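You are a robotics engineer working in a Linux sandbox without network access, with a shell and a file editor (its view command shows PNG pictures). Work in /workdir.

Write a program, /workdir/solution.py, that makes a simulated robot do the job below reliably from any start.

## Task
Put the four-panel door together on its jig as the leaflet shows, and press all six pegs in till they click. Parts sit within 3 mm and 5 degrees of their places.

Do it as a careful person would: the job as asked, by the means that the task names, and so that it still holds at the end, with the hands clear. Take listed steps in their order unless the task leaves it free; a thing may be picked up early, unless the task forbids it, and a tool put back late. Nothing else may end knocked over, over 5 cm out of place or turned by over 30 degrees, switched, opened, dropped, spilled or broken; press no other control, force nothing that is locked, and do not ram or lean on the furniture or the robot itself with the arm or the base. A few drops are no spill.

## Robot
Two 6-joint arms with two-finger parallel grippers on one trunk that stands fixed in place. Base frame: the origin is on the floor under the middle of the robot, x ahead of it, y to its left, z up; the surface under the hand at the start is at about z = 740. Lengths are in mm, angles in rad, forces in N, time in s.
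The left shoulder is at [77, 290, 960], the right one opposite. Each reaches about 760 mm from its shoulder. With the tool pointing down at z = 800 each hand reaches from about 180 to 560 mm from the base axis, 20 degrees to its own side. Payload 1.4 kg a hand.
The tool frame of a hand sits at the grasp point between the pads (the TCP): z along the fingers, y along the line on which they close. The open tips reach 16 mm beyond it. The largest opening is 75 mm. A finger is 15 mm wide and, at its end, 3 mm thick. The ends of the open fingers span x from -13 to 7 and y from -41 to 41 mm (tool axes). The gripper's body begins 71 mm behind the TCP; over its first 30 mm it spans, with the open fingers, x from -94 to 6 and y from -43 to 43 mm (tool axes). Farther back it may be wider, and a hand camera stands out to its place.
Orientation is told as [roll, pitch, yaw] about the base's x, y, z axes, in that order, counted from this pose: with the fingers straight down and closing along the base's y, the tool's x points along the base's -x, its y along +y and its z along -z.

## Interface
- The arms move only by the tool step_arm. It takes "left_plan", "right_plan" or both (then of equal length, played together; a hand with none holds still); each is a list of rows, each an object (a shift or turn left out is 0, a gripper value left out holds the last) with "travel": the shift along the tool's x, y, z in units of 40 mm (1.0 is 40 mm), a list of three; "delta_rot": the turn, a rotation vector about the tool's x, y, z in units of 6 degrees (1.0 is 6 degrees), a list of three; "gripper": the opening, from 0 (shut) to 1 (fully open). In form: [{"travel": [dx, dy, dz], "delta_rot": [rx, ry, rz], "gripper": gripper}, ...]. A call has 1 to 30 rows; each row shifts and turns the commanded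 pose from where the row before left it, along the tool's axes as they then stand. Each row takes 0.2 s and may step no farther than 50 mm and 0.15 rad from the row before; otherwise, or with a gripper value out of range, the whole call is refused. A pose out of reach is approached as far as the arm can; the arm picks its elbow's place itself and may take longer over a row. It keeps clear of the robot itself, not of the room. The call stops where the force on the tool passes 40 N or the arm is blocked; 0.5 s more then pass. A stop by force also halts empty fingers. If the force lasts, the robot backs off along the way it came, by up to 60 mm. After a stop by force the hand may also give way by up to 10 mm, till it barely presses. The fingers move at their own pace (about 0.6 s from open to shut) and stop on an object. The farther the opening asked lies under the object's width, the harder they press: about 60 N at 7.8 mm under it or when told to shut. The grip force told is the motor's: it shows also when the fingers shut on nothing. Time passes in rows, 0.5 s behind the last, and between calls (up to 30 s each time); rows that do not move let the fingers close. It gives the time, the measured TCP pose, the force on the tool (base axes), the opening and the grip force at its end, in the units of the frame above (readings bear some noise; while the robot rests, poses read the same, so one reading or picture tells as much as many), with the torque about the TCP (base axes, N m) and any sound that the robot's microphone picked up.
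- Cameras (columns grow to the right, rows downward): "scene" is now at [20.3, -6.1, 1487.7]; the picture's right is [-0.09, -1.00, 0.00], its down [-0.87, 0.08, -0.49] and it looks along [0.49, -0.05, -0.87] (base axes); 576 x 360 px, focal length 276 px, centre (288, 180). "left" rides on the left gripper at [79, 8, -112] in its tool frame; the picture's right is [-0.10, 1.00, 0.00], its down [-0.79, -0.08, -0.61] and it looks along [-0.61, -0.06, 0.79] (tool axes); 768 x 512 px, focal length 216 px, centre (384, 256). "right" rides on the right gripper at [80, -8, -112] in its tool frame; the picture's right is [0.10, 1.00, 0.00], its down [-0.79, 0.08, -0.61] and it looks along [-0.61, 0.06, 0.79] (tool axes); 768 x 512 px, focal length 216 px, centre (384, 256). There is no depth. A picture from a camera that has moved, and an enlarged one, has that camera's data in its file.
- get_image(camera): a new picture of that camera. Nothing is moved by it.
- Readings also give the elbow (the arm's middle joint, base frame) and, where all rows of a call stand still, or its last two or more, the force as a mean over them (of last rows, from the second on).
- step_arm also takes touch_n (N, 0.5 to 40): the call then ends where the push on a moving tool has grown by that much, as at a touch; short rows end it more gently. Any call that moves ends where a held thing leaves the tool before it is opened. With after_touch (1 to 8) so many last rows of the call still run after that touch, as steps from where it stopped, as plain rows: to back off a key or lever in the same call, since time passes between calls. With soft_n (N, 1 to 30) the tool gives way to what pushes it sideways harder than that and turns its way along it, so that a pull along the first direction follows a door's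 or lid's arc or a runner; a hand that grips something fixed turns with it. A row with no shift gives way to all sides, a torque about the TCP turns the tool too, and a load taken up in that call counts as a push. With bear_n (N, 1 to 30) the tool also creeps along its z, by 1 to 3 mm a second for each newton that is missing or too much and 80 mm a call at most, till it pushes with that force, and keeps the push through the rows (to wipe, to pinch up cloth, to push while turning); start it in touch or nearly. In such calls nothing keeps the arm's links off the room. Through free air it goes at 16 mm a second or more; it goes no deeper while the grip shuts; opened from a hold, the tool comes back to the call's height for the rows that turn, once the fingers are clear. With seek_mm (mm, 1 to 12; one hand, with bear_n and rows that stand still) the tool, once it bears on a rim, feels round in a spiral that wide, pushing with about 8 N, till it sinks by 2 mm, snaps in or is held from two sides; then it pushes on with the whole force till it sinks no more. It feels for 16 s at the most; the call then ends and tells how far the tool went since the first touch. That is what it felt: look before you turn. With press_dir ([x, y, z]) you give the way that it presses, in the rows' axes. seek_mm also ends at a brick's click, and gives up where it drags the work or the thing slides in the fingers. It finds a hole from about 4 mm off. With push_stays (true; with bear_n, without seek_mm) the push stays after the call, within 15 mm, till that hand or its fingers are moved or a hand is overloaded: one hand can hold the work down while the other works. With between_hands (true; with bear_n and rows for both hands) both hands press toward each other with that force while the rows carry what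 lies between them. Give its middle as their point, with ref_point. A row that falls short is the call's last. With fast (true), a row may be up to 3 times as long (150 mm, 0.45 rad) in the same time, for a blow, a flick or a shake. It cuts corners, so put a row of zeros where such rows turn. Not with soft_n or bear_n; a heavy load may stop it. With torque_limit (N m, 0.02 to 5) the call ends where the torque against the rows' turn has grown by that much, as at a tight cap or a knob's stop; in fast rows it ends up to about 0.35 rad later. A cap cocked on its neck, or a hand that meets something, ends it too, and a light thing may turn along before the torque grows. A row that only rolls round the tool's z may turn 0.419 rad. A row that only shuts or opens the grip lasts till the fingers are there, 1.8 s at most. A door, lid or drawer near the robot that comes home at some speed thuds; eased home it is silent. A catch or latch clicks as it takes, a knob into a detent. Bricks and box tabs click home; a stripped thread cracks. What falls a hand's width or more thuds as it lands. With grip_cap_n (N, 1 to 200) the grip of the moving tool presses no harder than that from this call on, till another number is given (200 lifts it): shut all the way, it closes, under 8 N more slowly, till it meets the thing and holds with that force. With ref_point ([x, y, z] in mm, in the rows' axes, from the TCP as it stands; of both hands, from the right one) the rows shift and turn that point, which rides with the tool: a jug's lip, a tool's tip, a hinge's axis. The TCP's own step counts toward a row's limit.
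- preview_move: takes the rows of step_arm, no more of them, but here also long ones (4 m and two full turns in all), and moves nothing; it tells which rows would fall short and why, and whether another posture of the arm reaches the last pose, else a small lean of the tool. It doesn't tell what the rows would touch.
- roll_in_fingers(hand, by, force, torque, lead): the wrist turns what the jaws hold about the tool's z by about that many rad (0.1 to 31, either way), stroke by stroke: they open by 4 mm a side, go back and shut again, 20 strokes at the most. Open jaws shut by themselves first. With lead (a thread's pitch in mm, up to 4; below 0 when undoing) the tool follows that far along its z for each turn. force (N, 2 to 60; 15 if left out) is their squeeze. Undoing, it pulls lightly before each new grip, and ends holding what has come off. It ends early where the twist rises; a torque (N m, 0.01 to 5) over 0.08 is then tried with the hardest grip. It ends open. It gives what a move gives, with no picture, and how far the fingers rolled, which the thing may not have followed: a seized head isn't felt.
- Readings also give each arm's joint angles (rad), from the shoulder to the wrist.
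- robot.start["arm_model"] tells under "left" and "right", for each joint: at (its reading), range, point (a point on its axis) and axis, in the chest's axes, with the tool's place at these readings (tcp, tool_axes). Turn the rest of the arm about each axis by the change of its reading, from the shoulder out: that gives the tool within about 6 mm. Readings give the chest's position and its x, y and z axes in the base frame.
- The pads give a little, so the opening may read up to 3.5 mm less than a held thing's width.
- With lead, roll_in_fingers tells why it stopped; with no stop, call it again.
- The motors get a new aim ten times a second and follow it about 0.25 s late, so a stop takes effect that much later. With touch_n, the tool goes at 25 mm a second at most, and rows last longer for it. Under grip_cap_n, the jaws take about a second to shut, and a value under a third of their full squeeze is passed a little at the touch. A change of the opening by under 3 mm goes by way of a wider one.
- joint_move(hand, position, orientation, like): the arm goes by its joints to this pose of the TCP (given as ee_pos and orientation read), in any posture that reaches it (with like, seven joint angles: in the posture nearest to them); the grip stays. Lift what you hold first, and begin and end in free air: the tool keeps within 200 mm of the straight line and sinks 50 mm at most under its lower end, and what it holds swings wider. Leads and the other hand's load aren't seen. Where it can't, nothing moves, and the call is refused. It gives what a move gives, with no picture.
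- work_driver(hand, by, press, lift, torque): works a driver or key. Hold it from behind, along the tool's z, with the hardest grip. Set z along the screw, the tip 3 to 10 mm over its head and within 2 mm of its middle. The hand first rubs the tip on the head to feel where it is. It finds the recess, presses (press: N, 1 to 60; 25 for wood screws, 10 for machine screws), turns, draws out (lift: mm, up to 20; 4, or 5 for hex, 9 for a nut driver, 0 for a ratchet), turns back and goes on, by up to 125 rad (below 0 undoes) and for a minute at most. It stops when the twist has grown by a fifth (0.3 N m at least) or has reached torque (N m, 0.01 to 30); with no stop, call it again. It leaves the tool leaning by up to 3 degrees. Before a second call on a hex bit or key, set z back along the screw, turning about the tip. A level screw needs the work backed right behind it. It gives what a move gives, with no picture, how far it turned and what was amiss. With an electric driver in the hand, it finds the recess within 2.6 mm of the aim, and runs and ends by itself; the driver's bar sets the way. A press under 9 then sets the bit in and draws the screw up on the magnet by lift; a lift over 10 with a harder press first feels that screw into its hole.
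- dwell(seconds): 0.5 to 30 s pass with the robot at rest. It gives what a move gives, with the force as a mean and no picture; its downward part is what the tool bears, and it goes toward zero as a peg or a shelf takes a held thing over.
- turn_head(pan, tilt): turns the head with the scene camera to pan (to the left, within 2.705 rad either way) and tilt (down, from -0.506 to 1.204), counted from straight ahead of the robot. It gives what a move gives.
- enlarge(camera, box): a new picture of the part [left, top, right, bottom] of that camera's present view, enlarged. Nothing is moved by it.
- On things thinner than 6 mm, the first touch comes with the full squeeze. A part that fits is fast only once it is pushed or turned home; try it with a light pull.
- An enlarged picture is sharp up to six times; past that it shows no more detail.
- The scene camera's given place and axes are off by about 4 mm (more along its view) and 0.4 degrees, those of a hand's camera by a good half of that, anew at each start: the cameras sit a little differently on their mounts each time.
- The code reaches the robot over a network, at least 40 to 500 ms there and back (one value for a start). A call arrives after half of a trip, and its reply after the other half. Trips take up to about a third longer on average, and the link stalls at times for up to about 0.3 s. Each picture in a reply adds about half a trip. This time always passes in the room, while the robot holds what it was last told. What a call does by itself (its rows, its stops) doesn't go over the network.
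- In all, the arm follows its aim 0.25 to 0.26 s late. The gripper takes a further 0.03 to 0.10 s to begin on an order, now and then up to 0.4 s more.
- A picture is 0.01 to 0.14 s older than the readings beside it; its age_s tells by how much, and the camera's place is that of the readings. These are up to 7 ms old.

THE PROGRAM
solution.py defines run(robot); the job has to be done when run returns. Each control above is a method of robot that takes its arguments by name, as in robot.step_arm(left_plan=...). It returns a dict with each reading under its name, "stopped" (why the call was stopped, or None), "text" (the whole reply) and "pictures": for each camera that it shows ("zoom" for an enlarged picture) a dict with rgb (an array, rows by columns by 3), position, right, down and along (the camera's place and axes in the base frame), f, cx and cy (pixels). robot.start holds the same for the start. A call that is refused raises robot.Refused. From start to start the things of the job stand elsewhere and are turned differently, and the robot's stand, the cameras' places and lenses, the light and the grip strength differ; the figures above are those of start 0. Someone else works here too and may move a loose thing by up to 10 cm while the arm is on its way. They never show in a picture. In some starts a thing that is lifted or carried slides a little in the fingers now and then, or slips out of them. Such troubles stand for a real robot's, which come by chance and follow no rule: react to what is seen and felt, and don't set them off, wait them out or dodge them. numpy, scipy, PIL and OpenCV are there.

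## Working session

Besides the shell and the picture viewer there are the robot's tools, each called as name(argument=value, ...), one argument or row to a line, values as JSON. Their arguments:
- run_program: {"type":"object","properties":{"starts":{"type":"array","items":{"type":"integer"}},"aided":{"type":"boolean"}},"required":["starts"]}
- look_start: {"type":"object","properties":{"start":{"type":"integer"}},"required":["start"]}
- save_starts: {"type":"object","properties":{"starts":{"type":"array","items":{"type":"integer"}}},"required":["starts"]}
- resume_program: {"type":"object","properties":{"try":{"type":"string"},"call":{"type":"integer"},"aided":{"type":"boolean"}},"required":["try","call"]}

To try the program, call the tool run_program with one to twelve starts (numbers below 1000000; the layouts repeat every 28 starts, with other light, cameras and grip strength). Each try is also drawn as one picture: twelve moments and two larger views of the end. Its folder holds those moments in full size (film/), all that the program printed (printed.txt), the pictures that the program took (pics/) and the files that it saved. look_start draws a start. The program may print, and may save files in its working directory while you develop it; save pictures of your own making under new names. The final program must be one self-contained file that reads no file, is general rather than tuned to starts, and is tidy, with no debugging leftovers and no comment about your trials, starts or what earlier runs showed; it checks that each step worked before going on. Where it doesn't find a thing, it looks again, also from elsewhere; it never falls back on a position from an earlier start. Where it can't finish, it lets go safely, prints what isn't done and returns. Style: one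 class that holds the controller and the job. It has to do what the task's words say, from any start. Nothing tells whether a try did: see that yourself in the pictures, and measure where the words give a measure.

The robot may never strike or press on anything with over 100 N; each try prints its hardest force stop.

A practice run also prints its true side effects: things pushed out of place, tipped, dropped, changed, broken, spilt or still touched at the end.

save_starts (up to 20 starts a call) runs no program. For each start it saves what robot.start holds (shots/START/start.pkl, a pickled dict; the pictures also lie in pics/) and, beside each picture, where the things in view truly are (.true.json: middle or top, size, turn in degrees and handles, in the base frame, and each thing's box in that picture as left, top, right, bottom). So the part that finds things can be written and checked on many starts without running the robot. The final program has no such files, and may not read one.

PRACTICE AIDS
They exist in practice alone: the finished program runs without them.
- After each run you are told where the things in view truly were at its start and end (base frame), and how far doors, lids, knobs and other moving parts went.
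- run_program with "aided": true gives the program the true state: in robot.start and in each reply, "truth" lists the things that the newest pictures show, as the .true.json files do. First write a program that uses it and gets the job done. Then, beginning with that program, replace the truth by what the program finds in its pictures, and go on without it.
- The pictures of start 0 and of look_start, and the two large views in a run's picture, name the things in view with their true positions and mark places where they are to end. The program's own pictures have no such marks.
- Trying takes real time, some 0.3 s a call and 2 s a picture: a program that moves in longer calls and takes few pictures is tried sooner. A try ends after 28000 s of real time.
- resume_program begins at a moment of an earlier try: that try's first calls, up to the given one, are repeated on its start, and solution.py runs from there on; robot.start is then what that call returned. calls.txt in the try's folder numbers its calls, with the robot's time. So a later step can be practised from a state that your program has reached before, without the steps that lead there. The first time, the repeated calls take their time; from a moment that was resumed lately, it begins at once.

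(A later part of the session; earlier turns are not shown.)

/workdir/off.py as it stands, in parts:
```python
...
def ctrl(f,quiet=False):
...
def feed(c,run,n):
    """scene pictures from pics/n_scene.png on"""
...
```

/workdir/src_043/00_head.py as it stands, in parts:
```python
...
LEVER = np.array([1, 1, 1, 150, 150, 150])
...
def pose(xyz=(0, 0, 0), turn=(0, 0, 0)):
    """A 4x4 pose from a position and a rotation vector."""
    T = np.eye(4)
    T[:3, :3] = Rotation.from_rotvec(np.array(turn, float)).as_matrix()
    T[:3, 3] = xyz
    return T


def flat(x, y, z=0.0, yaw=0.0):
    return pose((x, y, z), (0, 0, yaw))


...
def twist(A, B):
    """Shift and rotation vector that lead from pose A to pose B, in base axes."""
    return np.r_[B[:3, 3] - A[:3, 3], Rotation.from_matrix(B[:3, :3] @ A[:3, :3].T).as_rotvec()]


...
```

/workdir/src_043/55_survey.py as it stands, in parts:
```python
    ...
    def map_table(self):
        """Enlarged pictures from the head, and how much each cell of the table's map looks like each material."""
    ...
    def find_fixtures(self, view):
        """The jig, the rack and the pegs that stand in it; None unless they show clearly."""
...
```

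```bash
cd /workdir && grep -v "\] look" runs/043_start199/log.txt | grep -n -E "chart|stroke|lowered|pushed \[|SETBACK|MOVED|=====|route|STOPPED" | cut -c1-190 | head -130
```

```text
17:[33] ===== rail
19:[39] route ('rail', -55.7, 112.0) 2.333333333333333 left [579.4 270.5] [-8.   0.  20.7] [ 0.3  0.  -1. ] False
23:[58] ===== rail
25:[63] route ('rail', -55.7, 0) 2.413333333333333 left [379.9 409.6] [ 8.  -0.  20.8] [-0.4  0.  -0.9] False
29:[84] ===== rail
31:[89] route None 10.208214022571632 left [339.7 334.2] [-8.   0.  20.5] [ 0.2  0.  -1. ] (array([460., 280.]), np.float64(0.0))
32:[105] route ('rail', -55.7, -112.0) 5.794880689238298 left [457.1 280.2] [-25.    0.   19.9] [ 0.6  0.  -0.8] False
36:[124] ===== panel
37:[124] route ('panel', -22.7, -56) 2.333333333333333 right [ 297.8 -332.7] [ 0.   0.  20.7] [-0.  -0.3 -1. ] False
45:[152] ===== panel
46:[152] route ('panel', -22.7, 56) 2.413333333333333 right [ 524.2 -383.9] [ 0.   0.  20.8] [-0.  -0.4 -0.9] False
54:[179] ===== muntin
55:[179] route ('muntin', -55.7, -56) 2.333333333333333 right [ 317.5 -166.7] [ 0.   0.  20.7] [-0.  -0.3 -1. ] False
63:[203] ===== muntin
64:[203] stroke 6.1 [696.1  -7.1 663.  -74.4] 39 7 1.59
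65:[203] chart right False 6.1
66:[203] stroke 7.1 [ 719.8 -157.8  721.  -112.9] -38 1 1.61
67:[203] chart left True 9.1
68:[203] stroke 4.9 [ 762.3 -105.2  688.1  -94.8] 46 2 1.42
69:[203] chart right True 6.9
70:[203] stroke 6.1 [696.1  -7.1 663.  -74.4] 39 7 1.59
71:[208] lowered [-10.6  -5.6 -15.3  -1.3   2.4  -0. ]
72:[209] pushed [ 4.7 19.8 10.3  2.2 -3.4  1.9]
77:[219] stroked [702.3 -72.7] 23 [ 3.5 34.1] -31
78:[219] stroke 6.2 [698.2  -7.7 665.1 -75. ] 39 7 1.62
79:[224] lowered [ 2.7  1.6 11.8  0.8 -1.5  0.1]
80:[225] pushed [ 1.4  0.4  5.9  0.1 -0.7 -0.1]
85:[235] stroked [700.6 -76.8] 25 [-0.1 30.9] -28
86:[235] stroke 6.1 [695.7 -11.9 662.6 -79.2] 39 7 1.59
87:[235] stroke 5.8 [696.1 -11.8 662.5 -78.9] 38 7 1.59
88:[235] chart right False 5.8
89:[235] stroke 7.3 [ 708.7 -148.4  710.2 -103.5] -38 2 1.44
90:[235] chart left True 9.3
91:[235] stroke 4.7 [ 764.8 -110.2  690.6  -99.3] 46 2 1.46
92:[235] chart right True 6.7
93:[235] stroke 5.8 [696.1 -11.8 662.5 -78.9] 38 7 1.59
94:[240] lowered [ -6.5  -2.5 -12.1  -1.    1.9   0.1]
95:[241] pushed [ 3.6 -3.2  9.8  0.  -0.9 -0.5]
100:[251] stroked [701.4 -77.5] 25 [ 2.2 32.5] -29
101:[251] stroke 5.9 [696.8 -12.6 663.2 -79.6] 38 7 1.59
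102:[256] lowered [ -6.2  -3.2 -13.3  -1.2   2.   -0.1]
103:[257] pushed [ 0.  16.2  3.7  1.4 -1.8  1.5]
108:[267] stroked [702.7 -77.4] 25 [ 2.6 33.2] -29
109:[267] stroke 6.0 [698.1 -12.4 664.6 -79.5] 38 7 1.59
110:[267] stroke 5.9 [698.2 -12.4 664.5 -79.4] 38 7 1.59
111:[267] chart right False 5.9
112:[267] stroke 7.6 [ 711.  -148.6  712.4 -103.6] -38 2 1.5
113:[267] chart left True 9.6
114:[267] stroke 4.7 [ 767.3 -110.9  693.1  -99.8] 45 2 1.53
115:[267] chart right True 6.7
116:[267] stroke 5.9 [698.2 -12.4 664.5 -79.4] 38 7 1.59
117:[272] lowered [ -7.6  -4.4 -12.8  -1.4   2.5  -0. ]
118:[273] pushed [ 4.3 20.  11.5  2.2 -3.2  2. ]
123:[283] stroked [701.9 -79.2] 26 [ 0.5 31.1] -29
124:[283] stroke 5.8 [697.3 -14.3 663.6 -81.3] 38 7 1.59
125:[288] lowered [-1.9 -1.6  3.7  0.5 -0.8 -0.2]
126:[289] pushed [ 6.7 17.3 18.   2.3 -3.8  1.4]
131:[299] stroked [702.1 -80.1] 26 [ 1.5 31.9] -29
132:[299] stroke 5.7 [697.5 -15.1 663.8 -82.1] 38 7 1.59
133:[299] stroke 11.6 [ 725.4 -136.2  725.5 -111.2] 0 7 1.27
134:[299] chart right False 11.6
135:[299] stroke 8.0 [ 710.2 -150.6  711.8 -105.6] -38 2 1.52
136:[299] chart left True 10.0
137:[299] stroke 4.8 [ 767.5 -113.8  693.4 -102.4] 45 2 1.52
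138:[299] chart right True 6.8
139:[299] route None 10.215548129267365 left [400.4 197.3] [ 0.   0.  20.7] [-0.  -0.3 -1. ] (array([300.,   0.]), np.float64(0.0))
140:[312] route None 5.882214795934033 right [301.9   1.3] [  -0.  -110.    19.3] [ 0.   0.7 -0.7] False
143:[330] stroked [702.1 -80.1] 26 [0. 0.] 0
144:[330] stroke 4.8 [ 767.5 -113.8  693.4 -102.4] 45 2 1.53
145:[335] lowered [-11.5  -0.8 -12.   -0.3   3.2  -0.2]
146:[336] pushed [-3.5 -0.8 -5.2  0.3  0.4 -0.3]
149:[346] stroked [656.  -58.1] 2 [-12.6   6. ] 14
150:[346] stroke 6.1 [672.1  14.  678.  -30.7] 7 5 1.65
151:[351] lowered [-2.3 -0.3 -1.3 -0.2  0.8  0.1]
152:[352] pushed [ 0.3  1.8  3.8  0.2 -0.2 -0.1]
155:[362] stroked [660.  -57.4] 2 [-0.2 37.3] 2
156:[362] stroke 4.1 [660.6  20.8 714.  -86.7] 26 5 1.78
157:[367] lowered [-0.4  2.2  4.2  0.1 -0.1  0. ]
158:[368] pushed [-1.9  0.3 -1.  -0.1  0.5 -0.2]
161:[378] stroked [661.6 -57.7] 2 [-17.9  92. ] 42
162:[378] stroke 4.2 [662.2  20.5 715.6 -87. ] 26 5 1.78
163:[384] chart left False inf
164:[384] stroke 8.2 [ 655.6 -115.1  654.3  -90.1] 3 5 1.2
165:[384] chart right False 8.2
166:[384] stroke 8.7 [670.2  10.9 682.8 -32.3] -19 5 1.78
167:[384] chart left True 10.7
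168:[384] stroke 4.3 [659.3  21.2 718.3 -83.3] 29 5 1.78
169:[384] chart right True 6.3
170:[384] route None 5.882214795934033 right [302.5  -0.4] [  -0.  -110.    19.3] [ 0.   0.7 -0.7] False
173:[403] stroked [661.6 -57.7] 2 [0. 0.] 0
174:[403] stroke 4.3 [659.3  21.2 718.3 -83.3] 29 5 1.78
175:[408] lowered [ 1.1  2.8  0.7  0.5 -0.2  0.1]
176:[409] pushed [ 2.6  4.6  0.2  0.6 -0.2  0.5]
179:[419] stroked [ 670.5 -136.3] 147 [-14.6   8.9] 10
180:[425] route None 11.263863572366969 right [ 670.5 -136.3] [ 0.  30.  19.9] [-0.  -0.6 -0.8] (array([300., 200.]), np.float64(-2.617993877991495))
181:[438] route ('muntin', -55.7, 56) 2.333333333333333 left [301.1 204.9] [ 0.   0.  20.7] [ 0.   0.3 -1. ] False
182:[441] SETBACK the muntin isn't where it was
189:[452] route None 11.648360988472799 left [213.2 227.6] [ -0.  -14.   20.3] [ 0.   0.3 -1. ] (array([340., 200.]), np.float64(-0.5235987755982994))
190:[468] route ('muntin', -55.7, 56) 2.333333333333333 left [340.3 199.3] [ 0.   0.  20.7] [ 0.   0.3 -1. ] False
198:[493] ===== panel
199:[493] route ('panel', -88.7, 56) 2.6533333333333324 right [ 624.8 -261.3] [ 0.   0.  20.7] [-0.  -0.5 -0.9] False
209:[527] ===== panel
210:[527] route ('panel', -88.7, -56) 3.251026607307172 right [ 610.6 -504.7] [ 0.   0.  20.4] [-0.  -0.6 -0.8] False
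218:[554] ===== stile
223:[572] route ('stile', -127.7, 0) 4.333333333333333 left [301.2  -0.6] [ -0.  -30.   20.7] [-0.  -0.3 -1. ] False
235:[622] SETBACK the stile doesn't go home
250:[657] ===== ('peg', 9.3, 112.0)
251:[657] peg route right [ 588.2 -196.9  744. ] [ 0.7  0.  -0.7] 0.44293905635194486 0.6803714703455978
256:[687] STOPPED stopped in row 3 (right hand): the arm was blocked; the commanded pose is now the measured one
260:[690] ===== ('peg', 9.3, 0)
261:[690] peg route right [ 553.3 -196.5  744. ] [ 0.5  0.  -0.9] 0.20697397580685195 0.5298914626102252
269:[714] ===== ('peg', 9.3, -112.0)
270:[714] peg route right [ 518.2 -195.8  744. ] [ 0.4  0.  -0.9] 0.22376195016043354 0.34796648494026317
278:[737] ===== ('peg', -120.7, 112.0)
279:[737] peg route right [ 484.3 -196.1  744. ] [ 0.4  0.  -0.9] 0.24054402167440636 0.8292885728537841
287:[766] ===== ('peg', -120.7, 0)
288:[766] peg route right [ 448.1 -197.9  744. ] [ 0.2  0.  -1. ] 0.2575356901583326 0.6685983874681353
296:[795] ===== ('peg', -120.7, -112.0)
297:[795] peg route right [ 412.7 -199.   744. ] [ 0.2  0.  -1. ] 0.2791407591723803 0.4510193908380274
```

```bash
cd /workdir && for d in runs/043_start*; do echo "== $d"; grep -E "\] chart|\] stroke |\] pushed \[|\] stroked" $d/log.txt | awk '{printf "%s ", $0; if ($2=="stroked") printf "\n"}' | sed -E 's/ +/ /g' | cut -c1-260; echo; done | head -120
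```

```text
== runs/043_start196
[232] stroke 26.4 [688.5 -66.4 713.5 -67.7] 23 7 1.59 [232] chart right False 26.4 [232] stroke 8.6 [708.6 24.4 687.7 -47.6] -16 4 1.7 [232] chart left True 10.6 [232] stroke 5.0 [684.2 40.8 672.1 -78.6] 30 5 1.82 [232] chart right True 7.0 [249] stroked [695.
[249] stroke 5.0 [684.2 40.8 672.1 -78.6] 30 5 1.78 [255] pushed [ 0.5 2.3 -0.2 0.5 0. 0.3] [265] stroked [ 718.7 -101.1] 82 [8.3 1.7] -16 
[265] stroke 3.3 [ 755.7 -45.8 705.5 -154.8] 11 3 1.37 [271] pushed [ 0.5 2. 1.1 0.6 -0.1 0.2] [281] stroked [ 710.7 -177. ] 102 [31.1 11.3] 2 
[281] stroke 1.9 [ 721.6 -138.2 671.5 -247.2] 11 6 1.52 [287] pushed [ 1.5 3.2 0.1 0.5 -0.3 0.3] [297] stroked [ 703.5 -259.2] 131 [40.4 18. ] 29 
[375] stroke 2.0 [ 627.6 -460.7 679.4 -515. ] -21 6 1.35 [375] chart right False 2.0 [375] stroke 2.0 [ 627.6 -460.7 679.4 -515. ] -21 6 1.35 [381] pushed [ 2. -0.3 2. -0.1 -0.3 -0.2] [391] stroked [ 617.3 -534.9] 83 [-11.8 -5.3] 15 

== runs/043_start197
[285] stroke 7.1 [665.4 -4. 713.6 -61.5] 40 7 1.66 [285] chart right False 7.1 [285] stroke 12.0 [689.2 3. 696.2 -21. ] -19 4 1.48 [285] chart left True 14.0 [285] stroke 4.4 [ 694.4 10.1 714.4 -108.2] 10 4 1.39 [285] chart right True 6.4 [305] stroked [673.1 
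[305] stroke 4.4 [ 694.4 10.1 714.4 -108.2] 10 4 1.39 [311] pushed [ 8.6 10.6 5.6 1.7 -2.5 0.9] [321] stroked [ 666. -160.4] 149 [-2.9 2.6] 15 
[321] stroke 2.5 [ 689.5 -70.6 704.3 -144.2] 47 3 1.18 [327] pushed [ 5.8 7.3 8. 1.7 -1.7 0.7] [337] stroked [ 666.5 -213.2] 136 [-0.1 -5.7] 16 
[400] stroke 1.4 [ 653.6 -595.7 622.9 -562.8] -22 7 1.11 [400] chart right False 1.4 [400] stroke 1.4 [ 653.6 -595.7 622.9 -562.8] -22 7 1.11 [407] pushed [ 1.5 -2. 3.6 -0.3 -0.7 0. ] [417] stroked [ 646.7 -522.1] 96 [-0.7 3.5] -1 

== runs/043_start199
[203] stroke 6.1 [696.1 -7.1 663. -74.4] 39 7 1.59 [203] chart right False 6.1 [203] stroke 7.1 [ 719.8 -157.8 721. -112.9] -38 1 1.61 [203] chart left True 9.1 [203] stroke 4.9 [ 762.3 -105.2 688.1 -94.8] 46 2 1.42 [203] chart right True 6.9 [203] stroke 6.1 
[219] stroke 6.2 [698.2 -7.7 665.1 -75. ] 39 7 1.62 [225] pushed [ 1.4 0.4 5.9 0.1 -0.7 -0.1] [235] stroked [700.6 -76.8] 25 [-0.1 30.9] -28 
[235] stroke 6.1 [695.7 -11.9 662.6 -79.2] 39 7 1.59 [235] stroke 5.8 [696.1 -11.8 662.5 -78.9] 38 7 1.59 [235] chart right False 5.8 [235] stroke 7.3 [ 708.7 -148.4 710.2 -103.5] -38 2 1.44 [235] chart left True 9.3 [235] stroke 4.7 [ 764.8 -110.2 690.6 -99.3
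[251] stroke 5.9 [696.8 -12.6 663.2 -79.6] 38 7 1.59 [257] pushed [ 0. 16.2 3.7 1.4 -1.8 1.5] [267] stroked [702.7 -77.4] 25 [ 2.6 33.2] -29 
[267] stroke 6.0 [698.1 -12.4 664.6 -79.5] 38 7 1.59 [267] stroke 5.9 [698.2 -12.4 664.5 -79.4] 38 7 1.59 [267] chart right False 5.9 [267] stroke 7.6 [ 711. -148.6 712.4 -103.6] -38 2 1.5 [267] chart left True 9.6 [267] stroke 4.7 [ 767.3 -110.9 693.1 -99.8] 
[283] stroke 5.8 [697.3 -14.3 663.6 -81.3] 38 7 1.59 [289] pushed [ 6.7 17.3 18. 2.3 -3.8 1.4] [299] stroked [702.1 -80.1] 26 [ 1.5 31.9] -29 
[299] stroke 5.7 [697.5 -15.1 663.8 -82.1] 38 7 1.59 [299] stroke 11.6 [ 725.4 -136.2 725.5 -111.2] 0 7 1.27 [299] chart right False 11.6 [299] stroke 8.0 [ 710.2 -150.6 711.8 -105.6] -38 2 1.52 [299] chart left True 10.0 [299] stroke 4.8 [ 767.5 -113.8 693.4 
[330] stroke 4.8 [ 767.5 -113.8 693.4 -102.4] 45 2 1.53 [336] pushed [-3.5 -0.8 -5.2 0.3 0.4 -0.3] [346] stroked [656. -58.1] 2 [-12.6 6. ] 14 
[346] stroke 6.1 [672.1 14. 678. -30.7] 7 5 1.65 [352] pushed [ 0.3 1.8 3.8 0.2 -0.2 -0.1] [362] stroked [660. -57.4] 2 [-0.2 37.3] 2 
[362] stroke 4.1 [660.6 20.8 714. -86.7] 26 5 1.78 [368] pushed [-1.9 0.3 -1. -0.1 0.5 -0.2] [378] stroked [661.6 -57.7] 2 [-17.9 92. ] 42 
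[378] stroke 4.2 [662.2 20.5 715.6 -87. ] 26 5 1.78 [384] chart left False inf [384] stroke 8.2 [ 655.6 -115.1 654.3 -90.1] 3 5 1.2 [384] chart right False 8.2 [384] stroke 8.7 [670.2 10.9 682.8 -32.3] -19 5 1.78 [384] chart left True 10.7 [384] stroke 4.3 [65
[403] stroke 4.3 [659.3 21.2 718.3 -83.3] 29 5 1.78 [409] pushed [ 2.6 4.6 0.2 0.6 -0.2 0.5] [419] stroked [ 670.5 -136.3] 147 [-14.6 8.9] 10 

== runs/043_start207
[80] stroke 3.7 [706.1 294.7 690.4 413.7] 8 6 1.3 [80] chart left False 3.7 [80] stroke 3.7 [706.1 294.7 690.4 413.7] 8 6 1.3 [86] pushed [-0.6 -1.4 -0.5 -0.3 -0. 0.2] [96] stroked [687.8 497.4] 87 [9.2 2.4] -3 
[96] stroke 1.7 [723.6 420.1 609.3 456.6] 8 7 1.11 [102] pushed [ 4.3 0.4 4.3 -0.1 -0.9 -0.1] [112] stroked [649.2 518.8] 41 [1.1 6.5] 1 
[286] stroke 1.4 [ 638.2 -278. 609.9 -347.5] -22 5 1.05 [286] chart right False 1.4 [286] stroke 1.4 [ 638.2 -278. 609.9 -347.5] -22 5 1.05 [293] pushed [ 4.3 0.6 4.7 -0.2 -0.9 -0.1] [303] stroked [ 664.3 -345.3] 38 [ 2.7 12.9] -20 
[341] stroke 28.5 [772.6 21.8 774.5 -53.2] -34 1 1.51 [341] chart left True 30.5 [341] stroke 5.4 [787.9 55.1 770.3 -63.6] 28 1 1.46 [341] chart right True 7.4 [374] stroke 28.5 [772.6 21.8 774.5 -53.2] -34 1 1.51 [374] chart left True 30.5 [374] stroke 5.4 [7
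[393] stroke 5.4 [787.9 55.1 770.3 -63.6] 28 1 1.46 [399] pushed [ 6.7 3.8 8.3 0.6 -1.7 0.6] [409] stroked [ 736.5 -126.8] 145 [17.3 -7.9] 25 
[409] stroke 2.8 [ 776.4 -23.1 758.8 -141.8] 28 2 1.52 [415] pushed [ 7.3 4.4 8. 1. -2.3 0.7] [425] stroked [ 721.7 -180.8] 126 [14.9 16.3] 10 

== runs/043_start210
[265] chart left True inf [265] stroke 6.2 [725.6 38. 739.2 -35.7] 10 3 1.57 [265] chart right True 8.2 [299] stroked [719.6 -35.4] 10 [0. 0.] 0 
[299] stroke 6.2 [725.6 38. 739.2 -35.7] 10 3 1.57 [305] pushed [0.8 3.7 2. 0.8 0. 0.6] [315] stroked [732.5 -96.6] 10 [1. 2.8] 1 
[315] stroke 4.7 [ 766.9 5.5 752.8 -113.7] 29 2 1.12 [321] pushed [ 2.5 2.8 1.3 0.3 -0.7 0.4] [334] stroke 5.4 [ 707.9 -239. 711.2 -214.2] -8 6 1.43 [334] chart right False 5.4 [334] chart left True inf [334] stroke 2.6 [ 722.6 -66.8 725.7 -186.7] 38 4 1.39 [3
[352] stroke 2.6 [ 722.6 -66.8 725.7 -186.7] 38 4 1.39 [358] pushed [ 4.8 4.3 -0.9 1.3 -0.8 0.6] [368] stroked [ 681.1 -212. ] 128 [-4.3 38.1] -3 

== runs/043_start213
[243] stroke 9.9 [ 710.2 -133. 753. -119.4] -37 1 1.61 [243] chart left True 11.9 [243] stroke 4.7 [ 749.7 -5.2 691.3 -110. ] 7 3 1.65 [243] chart right True 6.7 [263] stroked [731.5 -77.4] 12 [0. 0.] 0 
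[263] stroke 4.7 [ 749.7 -5.2 691.3 -110. ] 7 3 1.65 [269] pushed [ 1.9 2.6 0.3 0.4 -0.5 0. ] [279] stroked [ 725.6 -147.6] 65 [ 7.7 -1.6] -12 
[279] stroke 3.4 [ 778.4 -114.3 722.6 -164.4] -12 2 1.34 [285] pushed [ 0.6 2.9 0.2 0.6 -0.4 0. ] [295] stroked [ 707.6 -185.8] 79 [22.7 -1.1] 3 
[295] stroke 1.7 [ 748.4 -134.2 690. -239. ] 7 4 1.39 [301] pushed [ 1.9 2.1 0.8 0.6 -0.4 -0. ] [311] stroked [ 692.1 -263.7] 97 [30.6 6.7] 1 

== runs/043_start214
[207] stroke 2.6 [ 666.9 -227.5 648.2 -300.1] -14 6 1.43 [207] chart right False 2.6 [207] stroke 2.6 [ 666.9 -227.5 648.2 -300.1] -14 6 1.43 [213] pushed [ 0.7 0.2 3. 0. -0.4 0. ] [223] stroked [ 701.9 -259.5] 106 [10.5 22. ] -24 
[223] stroke 2.8 [ 711.8 -289.9 654.1 -241.9] -14 6 1.43 [229] pushed [-0.4 -2. 2.7 -0.3 -0.2 0. ] [239] stroked [ 691.5 -234.1] 76 [16.7 -4.8] -6 

== runs/043_start215
[97] stroke 1.7 [576. 686.1 543.4 570.6] 49 6 1.08 [97] chart left False 1.7 [97] stroke 1.7 [576. 686.1 543.4 570.6] 49 6 1.08 [103] pushed [-1.6 0.5 -1.9 0. 0.1 0. ] [113] stroked [583.9 526.5] 166 [ 7.7 -7.6] 2 
[222] stroke 18.3 [683. 159.5 684.9 134.6] 4 6 1.19 [222] chart left False 18.3 [222] stroke 7.3 [672.2 165.1 696.3 127.1] -3 6 1.79 [222] chart left True 9.3 [222] stroke 27.5 [793.1 94.1 772. 107.5] 21 0 1.38 [222] chart right True 29.5 [242] stroked [721.9 
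[242] stroke 7.3 [672.2 165.1 696.3 127.1] -3 6 1.8 [248] pushed [-0.4 1.7 0.8 0.1 0.1 0. ] [258] stroked [724.9 106.5] 105 [-15.3 -6.4] 8 
[258] stroke 5.0 [721.7 142.1 715.1 22.2] -3 3 1.29 [264] pushed [-1.3 2.2 0. 0.3 -0.2 0.1] [274] stroked [715.7 -4.3] 87 [-6.6 -2.6] -36 
[274] stroke 3.2 [724.3 30.4 679.2 -80.8] -22 4 1.39 [280] pushed [ 0.5 -0.4 -1.7 0.4 -0.3 0.1] [290] stroked [ 672.6 -109.9] 68 [-5.7 -4.3] -37 
[290] stroke 3.3 [ 703.9 -84.5 701.5 -109.4] -41 2 1.26 [296] pushed [ 0.7 1.3 -0. 0.3 -0.2 0.5] [306] stroked [ 668.2 -119.6] 54 [-2.7 3.7] -5 
[306] stroke 3.4 [ 714.7 -109.2 712.4 -134.1] -41 2 1.3 [312] pushed [ 1.8 0.4 -2. -0.1 -0.4 0. ] [322] stroked [ 663.2 -126.6] 50 [-4.1 5. ] 3 
[322] stroke 3.6 [ 708.8 -118. 706.4 -142.9] -41 1 1.24 [328] pushed [-0.3 1.5 -1. 0. -0.1 -0. ] [338] stroked [ 654.3 -137.8] 50 [-7.5 2.8] 4 
[345] stroke 1.8 [ 682.8 -113.4 591.6 -191.4] 15 6 1.43 [345] chart right False 1.8 [345] stroke 1.8 [ 682.8 -113.4 591.6 -191.4] 15 6 1.43 [353] pushed [ 2.4 1.4 4.3 0.1 -1. 0.2] [363] stroked [ 577.5 -207.7] 58 [ 0.1 -3.3] 5 

== runs/043_start218

== runs/043_start219
[290] stroke 1.5 [ 632.9 -380.3 592.6 -443.5] -33 5 1.05 [290] chart right False 1.5 [290] stroke 1.5 [ 632.9 -380.3 592.6 -443.5] -33 5 1.05 [296] pushed [ 2.6 1.2 3.8 0.1 -0.7 -0.1] [306] stroked [ 644.1 -461.3] 29 [ 9.7 11.7] -10 

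== runs/043_start220

== runs/043_start223
[215] stroke 6.2 [ 732.8 -284.4 751. -243.2] -24 1 1.38 [215] chart right True 8.2 [252] stroked [ 758.7 -219.6] 159 [0. 0.] 0 
[252] stroke 6.2 [ 732.8 -284.4 751. -243.2] -24 1 1.47 [258] pushed [-0.8 -2. -1.5 -0.4 0.3 -0.3] [268] stroked [ 773.3 -189.5] 158 [-1.2 -2.7] 0 
[268] stroke 4.8 [ 827.2 -244.5 769.7 -196.4] 14 2 1.67 [274] pushed [ 2.2 -1.9 -1.4 -0.1 -0.5 -0.1] [284] stroked [ 754.3 -162. ] 119 [3.7 1.5] -8 
[284] stroke 3.3 [ 826.6 -110.1 748. -200.8] -5 1 1.41 [290] pushed [ 2.8 2.3 -0. 0.4 -0.1 0.2] [300] stroked [ 693.5 -236.6] 110 [13.3 -1.5] 3 
[300] stroke 2.0 [ 780.3 -206.8 741.4 -229.4] -24 1 1.22 [306] pushed [ 3.3 2. -0.6 0.3 -0.5 0.2] [316] stroked [ 682.3 -255.2] 100 [13.8 -3.9] -10 
[390] stroke 3.2 [ 640.4 -614.2 566. -604.1] -33 6 1.61 [390] chart right False 3.2 [390] stroke 3.2 [ 640.4 -614.2 566. -604.1] -33 6 1.61 [396] pushed [ 6.1 -0.9 6.7 -0.5 -1.2 0.1] [406] stroked [ 523.2 -627.7] 157 [0.9 4.6] -3 
[406] stroke 1.7 [ 476.5 -630.7 499.8 -669.2] -33 4 1.02 [412] pushed [ 1.4 1.1 1.1 -0.4 -0.2 -0.1] [422] stroked [ 534.8 -632.9] 2 [3.3 3.6] 0 
```

```bash
cd /workdir && for r in 032 034 035 036 038 043; do for d in runs/${r}_start*; do [ -f $d/log.txt ] && { l=$(grep -E "slipped out" $d/log.txt | sed -E 's/SETBACK the //; s/ slipped out of the (left|right) hand//' | tr '\n' ' '); p=$(grep -c "peg route" $d/log.txt); s=$(grep -E "SLID" $d/log.txt | awk '{printf "%s%s ",$1,$3}'); [ -n "$l$s" ] && echo "$d pegs=$p LOST $l SLID $s"; }; done; done | cut -c1-230
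```

```text
runs/036_start120 pegs=6 LOST [70] rail  SLID 
runs/036_start129 pegs=6 LOST [134] panel [156] panel  SLID [85]rail [87]rail [205]panel 
runs/036_start132 pegs=6 LOST [308] panel  SLID 
runs/036_start133 pegs=0 LOST [46] rail  SLID 
runs/036_start135 pegs=0 LOST [110] rail [304] stile [390] muntin  SLID 
runs/038_start168 pegs=10 LOST [110] rail  SLID 
runs/038_start169 pegs=6 LOST [59] rail [484] stile [723] panel  SLID [207]panel 
runs/038_start171 pegs=0 LOST  SLID [938]panel [1007]panel [1031]panel [1037]panel [1095]panel 
runs/038_start178 pegs=6 LOST [299] panel  SLID [127]rail 
runs/038_start184 pegs=6 LOST [44] rail  SLID 
runs/038_start186 pegs=6 LOST  SLID [119]rail 
runs/043_start197 pegs=6 LOST [56] rail [124] rail [338] stile  SLID [385]panel 
runs/043_start207 pegs=6 LOST [363] stile  SLID [73]rail 
runs/043_start210 pegs=6 LOST [323] stile  SLID [167]panel [250]panel 
runs/043_start219 pegs=6 LOST [317] panel [339] panel  SLID [130]rail 
```

```bash
cd /workdir && cat > t50.py <<'E'
from off import *
import re
for run in sys.argv[1:]:
    c=ctrl(f'{run}/cp_01.pkl',True); jig,rack=c.things[:2]
    ns=sorted(int(f.split('/')[-1][:-10]) for f in glob.glob(f'{run}/pics/*_scene.png'))
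    for n in ns[1:]:
        feed(c,run,n)
        try: v=c.map_table()
        except Exception as e: print(n,'x',e); continue
        f=c.find_fixtures(v)
        if not f: print(n,'none'); continue
        out=[]
        for old,new in zip((jig,rack),f):
            T=new.pose@flat(0,0,0,np.pi*(new.pose[:3,0]@old.pose[:3,0]<0)); t=twist(old.pose,T)
            out+=[t[[0,1,5]]*(1,1,57.3),round(np.linalg.norm(t*LEVER),1)]
        print(run[-8:],n,*out,flush=True)
E
timeout 550 python3 t50.py runs/043_start215 runs/043_start199 runs/043_start207
```

```text
start215 16 [-0. -0. -0.] 0.0 [-0.1 -0.2 -0.2] 0.6
start215 128 [ 0.2  0.8 -0. ] 0.8 [-0.1  0.5 -0.2] 0.7
start215 270 [ 0.2 -0.2 -0. ] 0.3 [-0.2 -0.3 -0.2] 0.7
start215 287 [ 0.1 -0.5 -0. ] 0.5 [-0.3 -0.5 -0.2] 0.9
start215 304 [0.1 0.1 0. ] 0.2 [-0.1  0.1 -0.2] 0.5
start215 321 [ 0.1 -0.2 -0. ] 0.3 [-0.3 -0.3 -0.2] 0.7
start215 338 [ 0.3  0.  -0. ] 0.3 [-0.1 -0.2 -0.3] 0.7
start215 355 [ 0.2  0.5 -0. ] 0.6 [-0.3  0.4 -0.2] 0.7
start215 371 [-0.  -0.5  0. ] 0.5 [-0.4 -0.6 -0.2] 0.9
start215 397 [-0.  -0.6  0. ] 0.6 [-0.3 -0.7 -0.2] 1.0
start199 21 [0. 0. 0.] 0.0 [ 0.3  0.2 -0.2] 0.6
start199 245 [-2.5 -5.1 -1.4] 6.7 [ 1.4 -0.1 -0.2] 1.4
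start199 262 [-4.4 -4.9 -1.4] 7.5 [-0.4  0.1 -0.2] 0.6
start199 279 [-4.  -4.6 -1.4] 7.1 [-0.   0.4 -0.2] 0.6
start199 296 [-2.8 -4.7 -1.4] 6.5 [ 1.2  0.4 -0.2] 1.4
start199 313 [-4.4 -5.1 -1.5] 7.8 [-0.3  0.1 -0.2] 0.6
start199 330 [-4.3 -5.3 -1.5] 7.9 [-0.2 -0.1 -0.2] 0.5
start199 363 [-2.7 -5.2 -1.4] 7.0 [ 1.3  0.1 -0.2] 1.4
start199 379 [-4.2 -4.9 -1.5] 7.5 [ 0.   0.4 -0.2] 0.6
start199 395 [-4.8 -4.8 -1.5] 7.8 [-0.6  0.5 -0.2] 0.9
start199 411 [-2.8 -5.2 -1.4] 7.0 [ 1.2  0.1 -0.2] 1.3
start199 437 [-3.7 -5.3 -1.5] 7.5 [ 0.3 -0.1 -0.2] 0.6
start199 453 [-4.8 -5.1 -1.5] 8.0 [-0.7  0.2 -0.2] 0.8
start199 487 [-3.2 -4.9 -1.4] 6.9 [ 1.   0.5 -0.2] 1.2
start199 673 [-3.5 -4.9 -1.4] 7.1 [ 0.6  0.3 -0.2] 0.8
start207 14 [0. 0. 0.] 0.0 [-0.3 -1.3  0. ] 1.3
start207 108 [-0.5 -0.7  0.1] 0.9 [-0.4 -1.8  0. ] 1.9
start207 126 [-0.6  0.3  0.1] 0.7 [-0.5 -0.8  0. ] 0.9
start207 333 [0.5 0.2 0.1] 0.6 [ 0.1 -1.2  0. ] 1.2
start207 408 [ 0.8 -0.4  0.1] 0.9 [ 0.5 -1.9  0.1] 2.0
start207 428 [-0.1  0.3  0.1] 0.4 [-0.3 -1.   0. ] 1.0
start207 444 [-0.7  0.1  0.1] 0.7 [-0.8 -1.   0. ] 1.2
start207 460 [ 0.1 -0.7  0.1] 0.7 [-0.2 -1.9  0. ] 1.9
start207 483 [0.5 0.3 0.1] 0.6 [ 0.1 -1.2  0. ] 1.2
```

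```bash
cd /workdir && awk -F'[][]' '$2>=36 && $2<=110' runs/043_start213/log.txt | cut -c1-200; echo; awk -F'[][]' '$2>=424 && $2<=470' runs/043_start207/log.txt | cut -c1-200
```

```text
[37] look left ok [-0.3 -0.   0.5] [0. 0. 0.] ra:123/123 ra:39/65 st:36/70 ra:73/100
[42] look left ok [-0.1  0.   0.3] [ 0.  -0.1 -0.1] ra:41/48 ra:12/13 st:11/18 ra:61/82
[44] look left ok [-0.8  0.7 -3.5] [ 0.3  0.2 -0.5] ji:152/324 ra:90/94 pe:37/45 pe:35/43 pe:43/43 pe:38/43 pe:29/30 ra*:42/48 pa:93/121
[46] look left ok [-2.6  0.8 -0.9] [-0.1 -0.2  0.2] ji:132/222 ra:79/81 pe:37/43 pe:36/43 pe:43/43 pe:33/43 pe:18/19 ra*:35/48 mu:7/12 pa:70/106
[49] look left ok [-0.4  0.7  0.2] [ 0.1  0.  -0.1] ji:146/235 ra:81/87 pe:41/45 pe:41/43 pe:39/43 pe:43/43 pe:35/36 ra*:40/48 pa:81/109
[49] rail ra(-59.0 -112.5 10.1 | 1.2 0.9 -0.2) 0.7
[53] look left ok [ 0.4  0.6 -0.9] [ 0.2  0.1 -0.2] ji:279/383 ra:96/98 pe:43/47 pe:38/45 pe:34/45 pe:43/43 pe:42/43 pe:36/36 ra:100/107 mu:26/41 pa:101/112
[53] push left [-0.  -0.5 -0.9] 1.6538516156813807
[55] look left ok [ 2.1  0.8 -1.3] [ 0.5 -0.4  0.1] ji:130/135 ra:62/104 pe:26/27 pe:40/43 pe:37/43 pe:36/43 pe:42/43 ra:62/113 mu:81/94 pa:48/79 pa:72/104
[59] look left ok [ 0.4  0.4 -0.4] [ 0.  -0.1 -0.1] ji:144/151 ra:108/117 pe:36/36 pe:42/45 pe:38/45 pe:41/44 pe:42/44 ra:107/109 mu:83/94 pa:55/91 pa:69/98
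[59] pushed ra(-57.0 -114.4 8.0 | 0.0 0.0 1.5) ra(-57.0 -114.4 8.0 | 0.0 0.0 1.5)
[59] push left [-0.  -0.5 -0.9] 1.721470879506656
[61] look left ok [ 0.8 -0.1  0.7] [-0.1 -0.1  0.1] ji:128/135 ra:67/109 pe:33/33 pe:42/43 pe:35/43 pe:40/43 pe:41/43 ra:67/111 mu:80/94 pa:50/83 pa:73/103
[65] look left ok [ 0.1 -0.1 -0.5] [-0.1 -0.1 -0. ] ji:146/151 ra:108/119 pe:34/34 pe:42/45 pe:38/45 pe:40/45 pe:39/44 ra:108/111 mu:82/94 pa:55/93 pa:65/96
[65] pushed ra(-57.0 -114.5 8.0 | 0.0 0.0 1.5) ra(-57.0 -114.5 8.0 | 0.0 0.0 1.5)
[65] push left [-0.  -0.5 -0.9] 1.7931968437180241
[67] look left ok [ 0.  -0.   0.3] [ 0.   0.1 -0.1] ji:130/135 ra:65/107 pe:31/31 pe:40/43 pe:36/43 pe:36/43 pe:42/43 ra:63/109 mu:81/94 pa:51/81 pa:75/103
[71] look left ok [-0.3 -0.3  0.4] [ 0.  -0.1 -0. ] ji:147/154 ra:114/117 pe:28/28 pe:42/45 pe:38/45 pe:41/45 pe:40/45 ra:105/111 mu:81/94 pa:57/94 pa:70/96
[71] pushed ra(-56.9 -114.4 8.0 | 0.0 0.0 1.4) ra(-56.9 -114.4 8.0 | 0.0 0.0 1.4)
[71] push left [-0.  -0.6 -0.8] 1.8484144929006714
[73] look left ok [-0.6  0.2 -1.2] [ 0.2  0.1 -0. ] ji:122/126 ra:71/85 pe:40/43 pe:31/43 pe:39/43 pe:41/43 pe:39/43 ra:86/114 mu:80/94 pa:55/94 pa:75/108
[77] look left ok [-1.6 -0.8 -0.2] [ 0.   0.  -0.2] ji:133/143 ra:78/121 pe:14/14 pe:34/34 pe:41/43 pe:35/43 pe:40/43 pe:40/43 ra:59/113 mu:82/94 pa:66/101 pa:58/93
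[77] pushed ra(-56.8 -113.2 8.0 | 0.0 0.0 0.8) ra(-56.8 -113.2 8.0 | 0.0 0.0 0.8)
[77] SETBACK the rail doesn't go home
[88] found st(-45.1 200.1 0.0 | 0.0 0.0 89.8) 0.94 499 643
[88] found ra(40.5 368.6 0.0 | 0.0 0.0 79.9) 0.94 320 320
[88] found mu(-270.5 -73.2 0.0 | 0.0 0.0 98.4) 0.94 67 67
[88] found pa(-75.0 -435.8 0.0 | 0.0 0.0 17.1) 0.93 214 214
[88] found pa(43.6 -403.7 0.0 | 0.0 0.0 93.4) 0.93 142 147
[88] found pa(-236.0 -283.0 0.0 | 0.0 0.0 83.2) 0.92 245 245
[88] found mu(172.4 -73.7 0.0 | 0.0 0.0 12.0) 0.92 151 151
[88] found ra(-166.1 259.4 0.0 | 0.0 0.0 6.5) 0.92 541 557
[88] found pa(-16.1 -275.1 0.0 | 0.0 0.0 92.9) 0.92 332 332
[88] push right [ 0.   0.2 -1. ] 3.1666666666666665
[90] look right ok [ 1.1 -1.5 -0.2] [ 0.   0.2 -0.3] ji:375/397 ra:84/86 pe:39/49 pe:28/49 pe:39/49 pe:37/49 pe:27/50 pe:8/11 ra:104/108 mu:90/98
[94] look right ok [ 0.1  0.2 -1.4] [ 0.1  0.2 -0.1] ji:380/404 ra:71/84 pe:42/49 pe:40/49 pe:38/49 pe:39/49 pe:34/50 pe:24/37 ra:103/105 mu:91/97
[94] pushed ra(-56.2 -112.4 8.0 | 0.0 0.0 0.3) ra(-56.2 -112.4 8.0 | 0.0 0.0 0.3)
[94] checkpoint 02 t=194
[94] cpu 62 wall 420
[94] ===== rail
[97] look left ok [ 0.   0.1 -0.7] [-0.2  0.  -0. ] ji:304/373 st:63/64 ra:50/66 ra:147/156
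[99] look left ok [ 0.5 -0.5  0.1] [ 0.1  0.  -0. ] ji:235/309 st:30/33 ra:36/49 ra:138/146
[100] grooves [2.08, 0.14]
[100] route None 6.666666666666666 left [393.  253.8] [-8.   0.  20.7] [ 0.3  0.  -1. ] (array([300., 120.]), np.float64(-2.0943951023931957))
[102] look left ok [-0.1  0.7 -0.4] [ 0.  -0.1  0.1] ji:359/432 st:62/72 ra:46/58 ra:148/158
[104] look left ok [-0.  -0.3  0.1] [0.1 0.  0. ] ji:281/348 st:52/61 ra:38/51 ra:146/154
[110] look left ok [-0.1  0.1 -0.1] [-0.   0.1  0.1] ji:287/371 st:50/60 ra:104/112

[425] found pa(118.5 -229.4 0.0 | 0.0 0.0 126.4) 0.91 212 212
[425] stroked [ 721.7 -180.8] 126 [14.9 16.3] 10
[427] look right ok [-0.5  0.4  0.7] [-0.3  0.2  0.1] ji:125/192 ra:37/50 pe:33/45 pe:31/45 ra:45/64 ra:55/79 mu:29/30 pa:24/30 pa:21/33 st*:24/28
[431] look right ok [ 1.  -0.8 -0.1] [-0.  -0.1 -0.3] ji:150/236 ra:48/50 pe:29/45 pe:29/45 ra:48/66 ra:52/79 mu:28/29 pa:38/42 pa:23/36 st:89/92
[431] route None 11.799214854458954 right [ 721.7 -180.8] [ 0.  34.  19.3] [-0.  -0.7 -0.7] (array([ 340., -200.]), np.float64(3.141592653589793))
[433] look right ok [-0.6 -0.3  1.6] [-0.1  0.   0.1] ji:247/323 ra:54/55 pe:31/50 pe:30/47 pe:26/47 ra:1/25 ra:30/41 pa:22/28 pa:106/106
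[435] look right ok [ 0.3 -1.  -0. ] [-0.3 -0.  -0.1] ji:90/134 ra:51/56 pe:17/20 pe:28/45 pe:36/43 ra:0/22 ra:14/25 pa:13/13 pa:100/100
[437] SETBACK the fingers missed the panel
[448] found st(-262.7 -48.8 0.0 | 0.0 0.0 0.9) 0.95 152 194
[448] found pa(117.3 -224.6 0.0 | 0.0 0.0 122.8) 0.92 212 212
[448] route None 11.674815675522126 right [ 720.1 -180.3] [ 0.  24.  19.3] [-0.  -0.7 -0.7] (array([ 340., -200.]), np.float64(3.141592653589793))
[450] look right ok [-0.1 -0.9  0.1] [-0.1 -0.  -0. ] ji:218/319 ra:59/60 pe:22/49 pe:29/47 pe:28/45 ra:3/30 ra:36/42 pa:23/28 pa:110/110
[452] look right ok [ 0.2 -0.4 -0.3] [-0.2  0.1  0. ] ji:104/151 ra:45/57 pe:9/14 pe:32/45 pe:37/44 ra:0/17 ra:20/27 pa:13/13 pa:96/97
[457] look right ok [-1.6  1.3  0.1] [ 0.2 -0.1 -0.2] ji:25/63 ra:43/46 pe:2/32 pe:21/32 pa:22/27
[459] look right ok [0.6 0.5 2. ] [-0.3 -0.1  0.2] ji:130/178 ra:100/127 pe:37/43 pe:40/43 pe:40/43 pe:31/43 pe:41/43 ra:47/58 pa*:28/28
[463] look right ok [ 0.8  0.2 -0.5] [-0.1 -0.1 -0. ] ji:112/173 ra:96/126 pe:38/43 pe:42/43 pe:42/43 pe:38/43 pe:40/43 ra:35/58 st:20/23 pa:87/98
[463] route ('panel', -88.7, -56) 2.4844643231863404 right [ 339.6 -199.7] [ 0.   0.  20.8] [-0.  -0.4 -0.9] False
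[465] look right ok [ 0.3 -0.3 -0. ] [ 0.2 -0.1 -0.1] ji:261/350 ra:120/124 pe:38/45 pe:37/45 pe:36/45 pe:39/45 pe:42/45 ra:74/91 mu:20/46 st:186/194 pa:105/106
[467] look right ok [0.3 0.1 0. ] [-0.  -0.1 -0. ] ji:163/259 ra:77/112 pe:27/45 pe:35/45 pe:31/45 pe:36/45 pe:41/45 ra:13/36 st:113/113 pa:106/106
[470] look right ok [ 0.6 -0.4  0.2] [-0.   0.1 -0. ] ji:168/259 ra:74/96 pe:32/43 pe:38/43 pe:35/43 pe:40/43 pe:40/43 ra:18/29 st:55/71 pa:70/94
```

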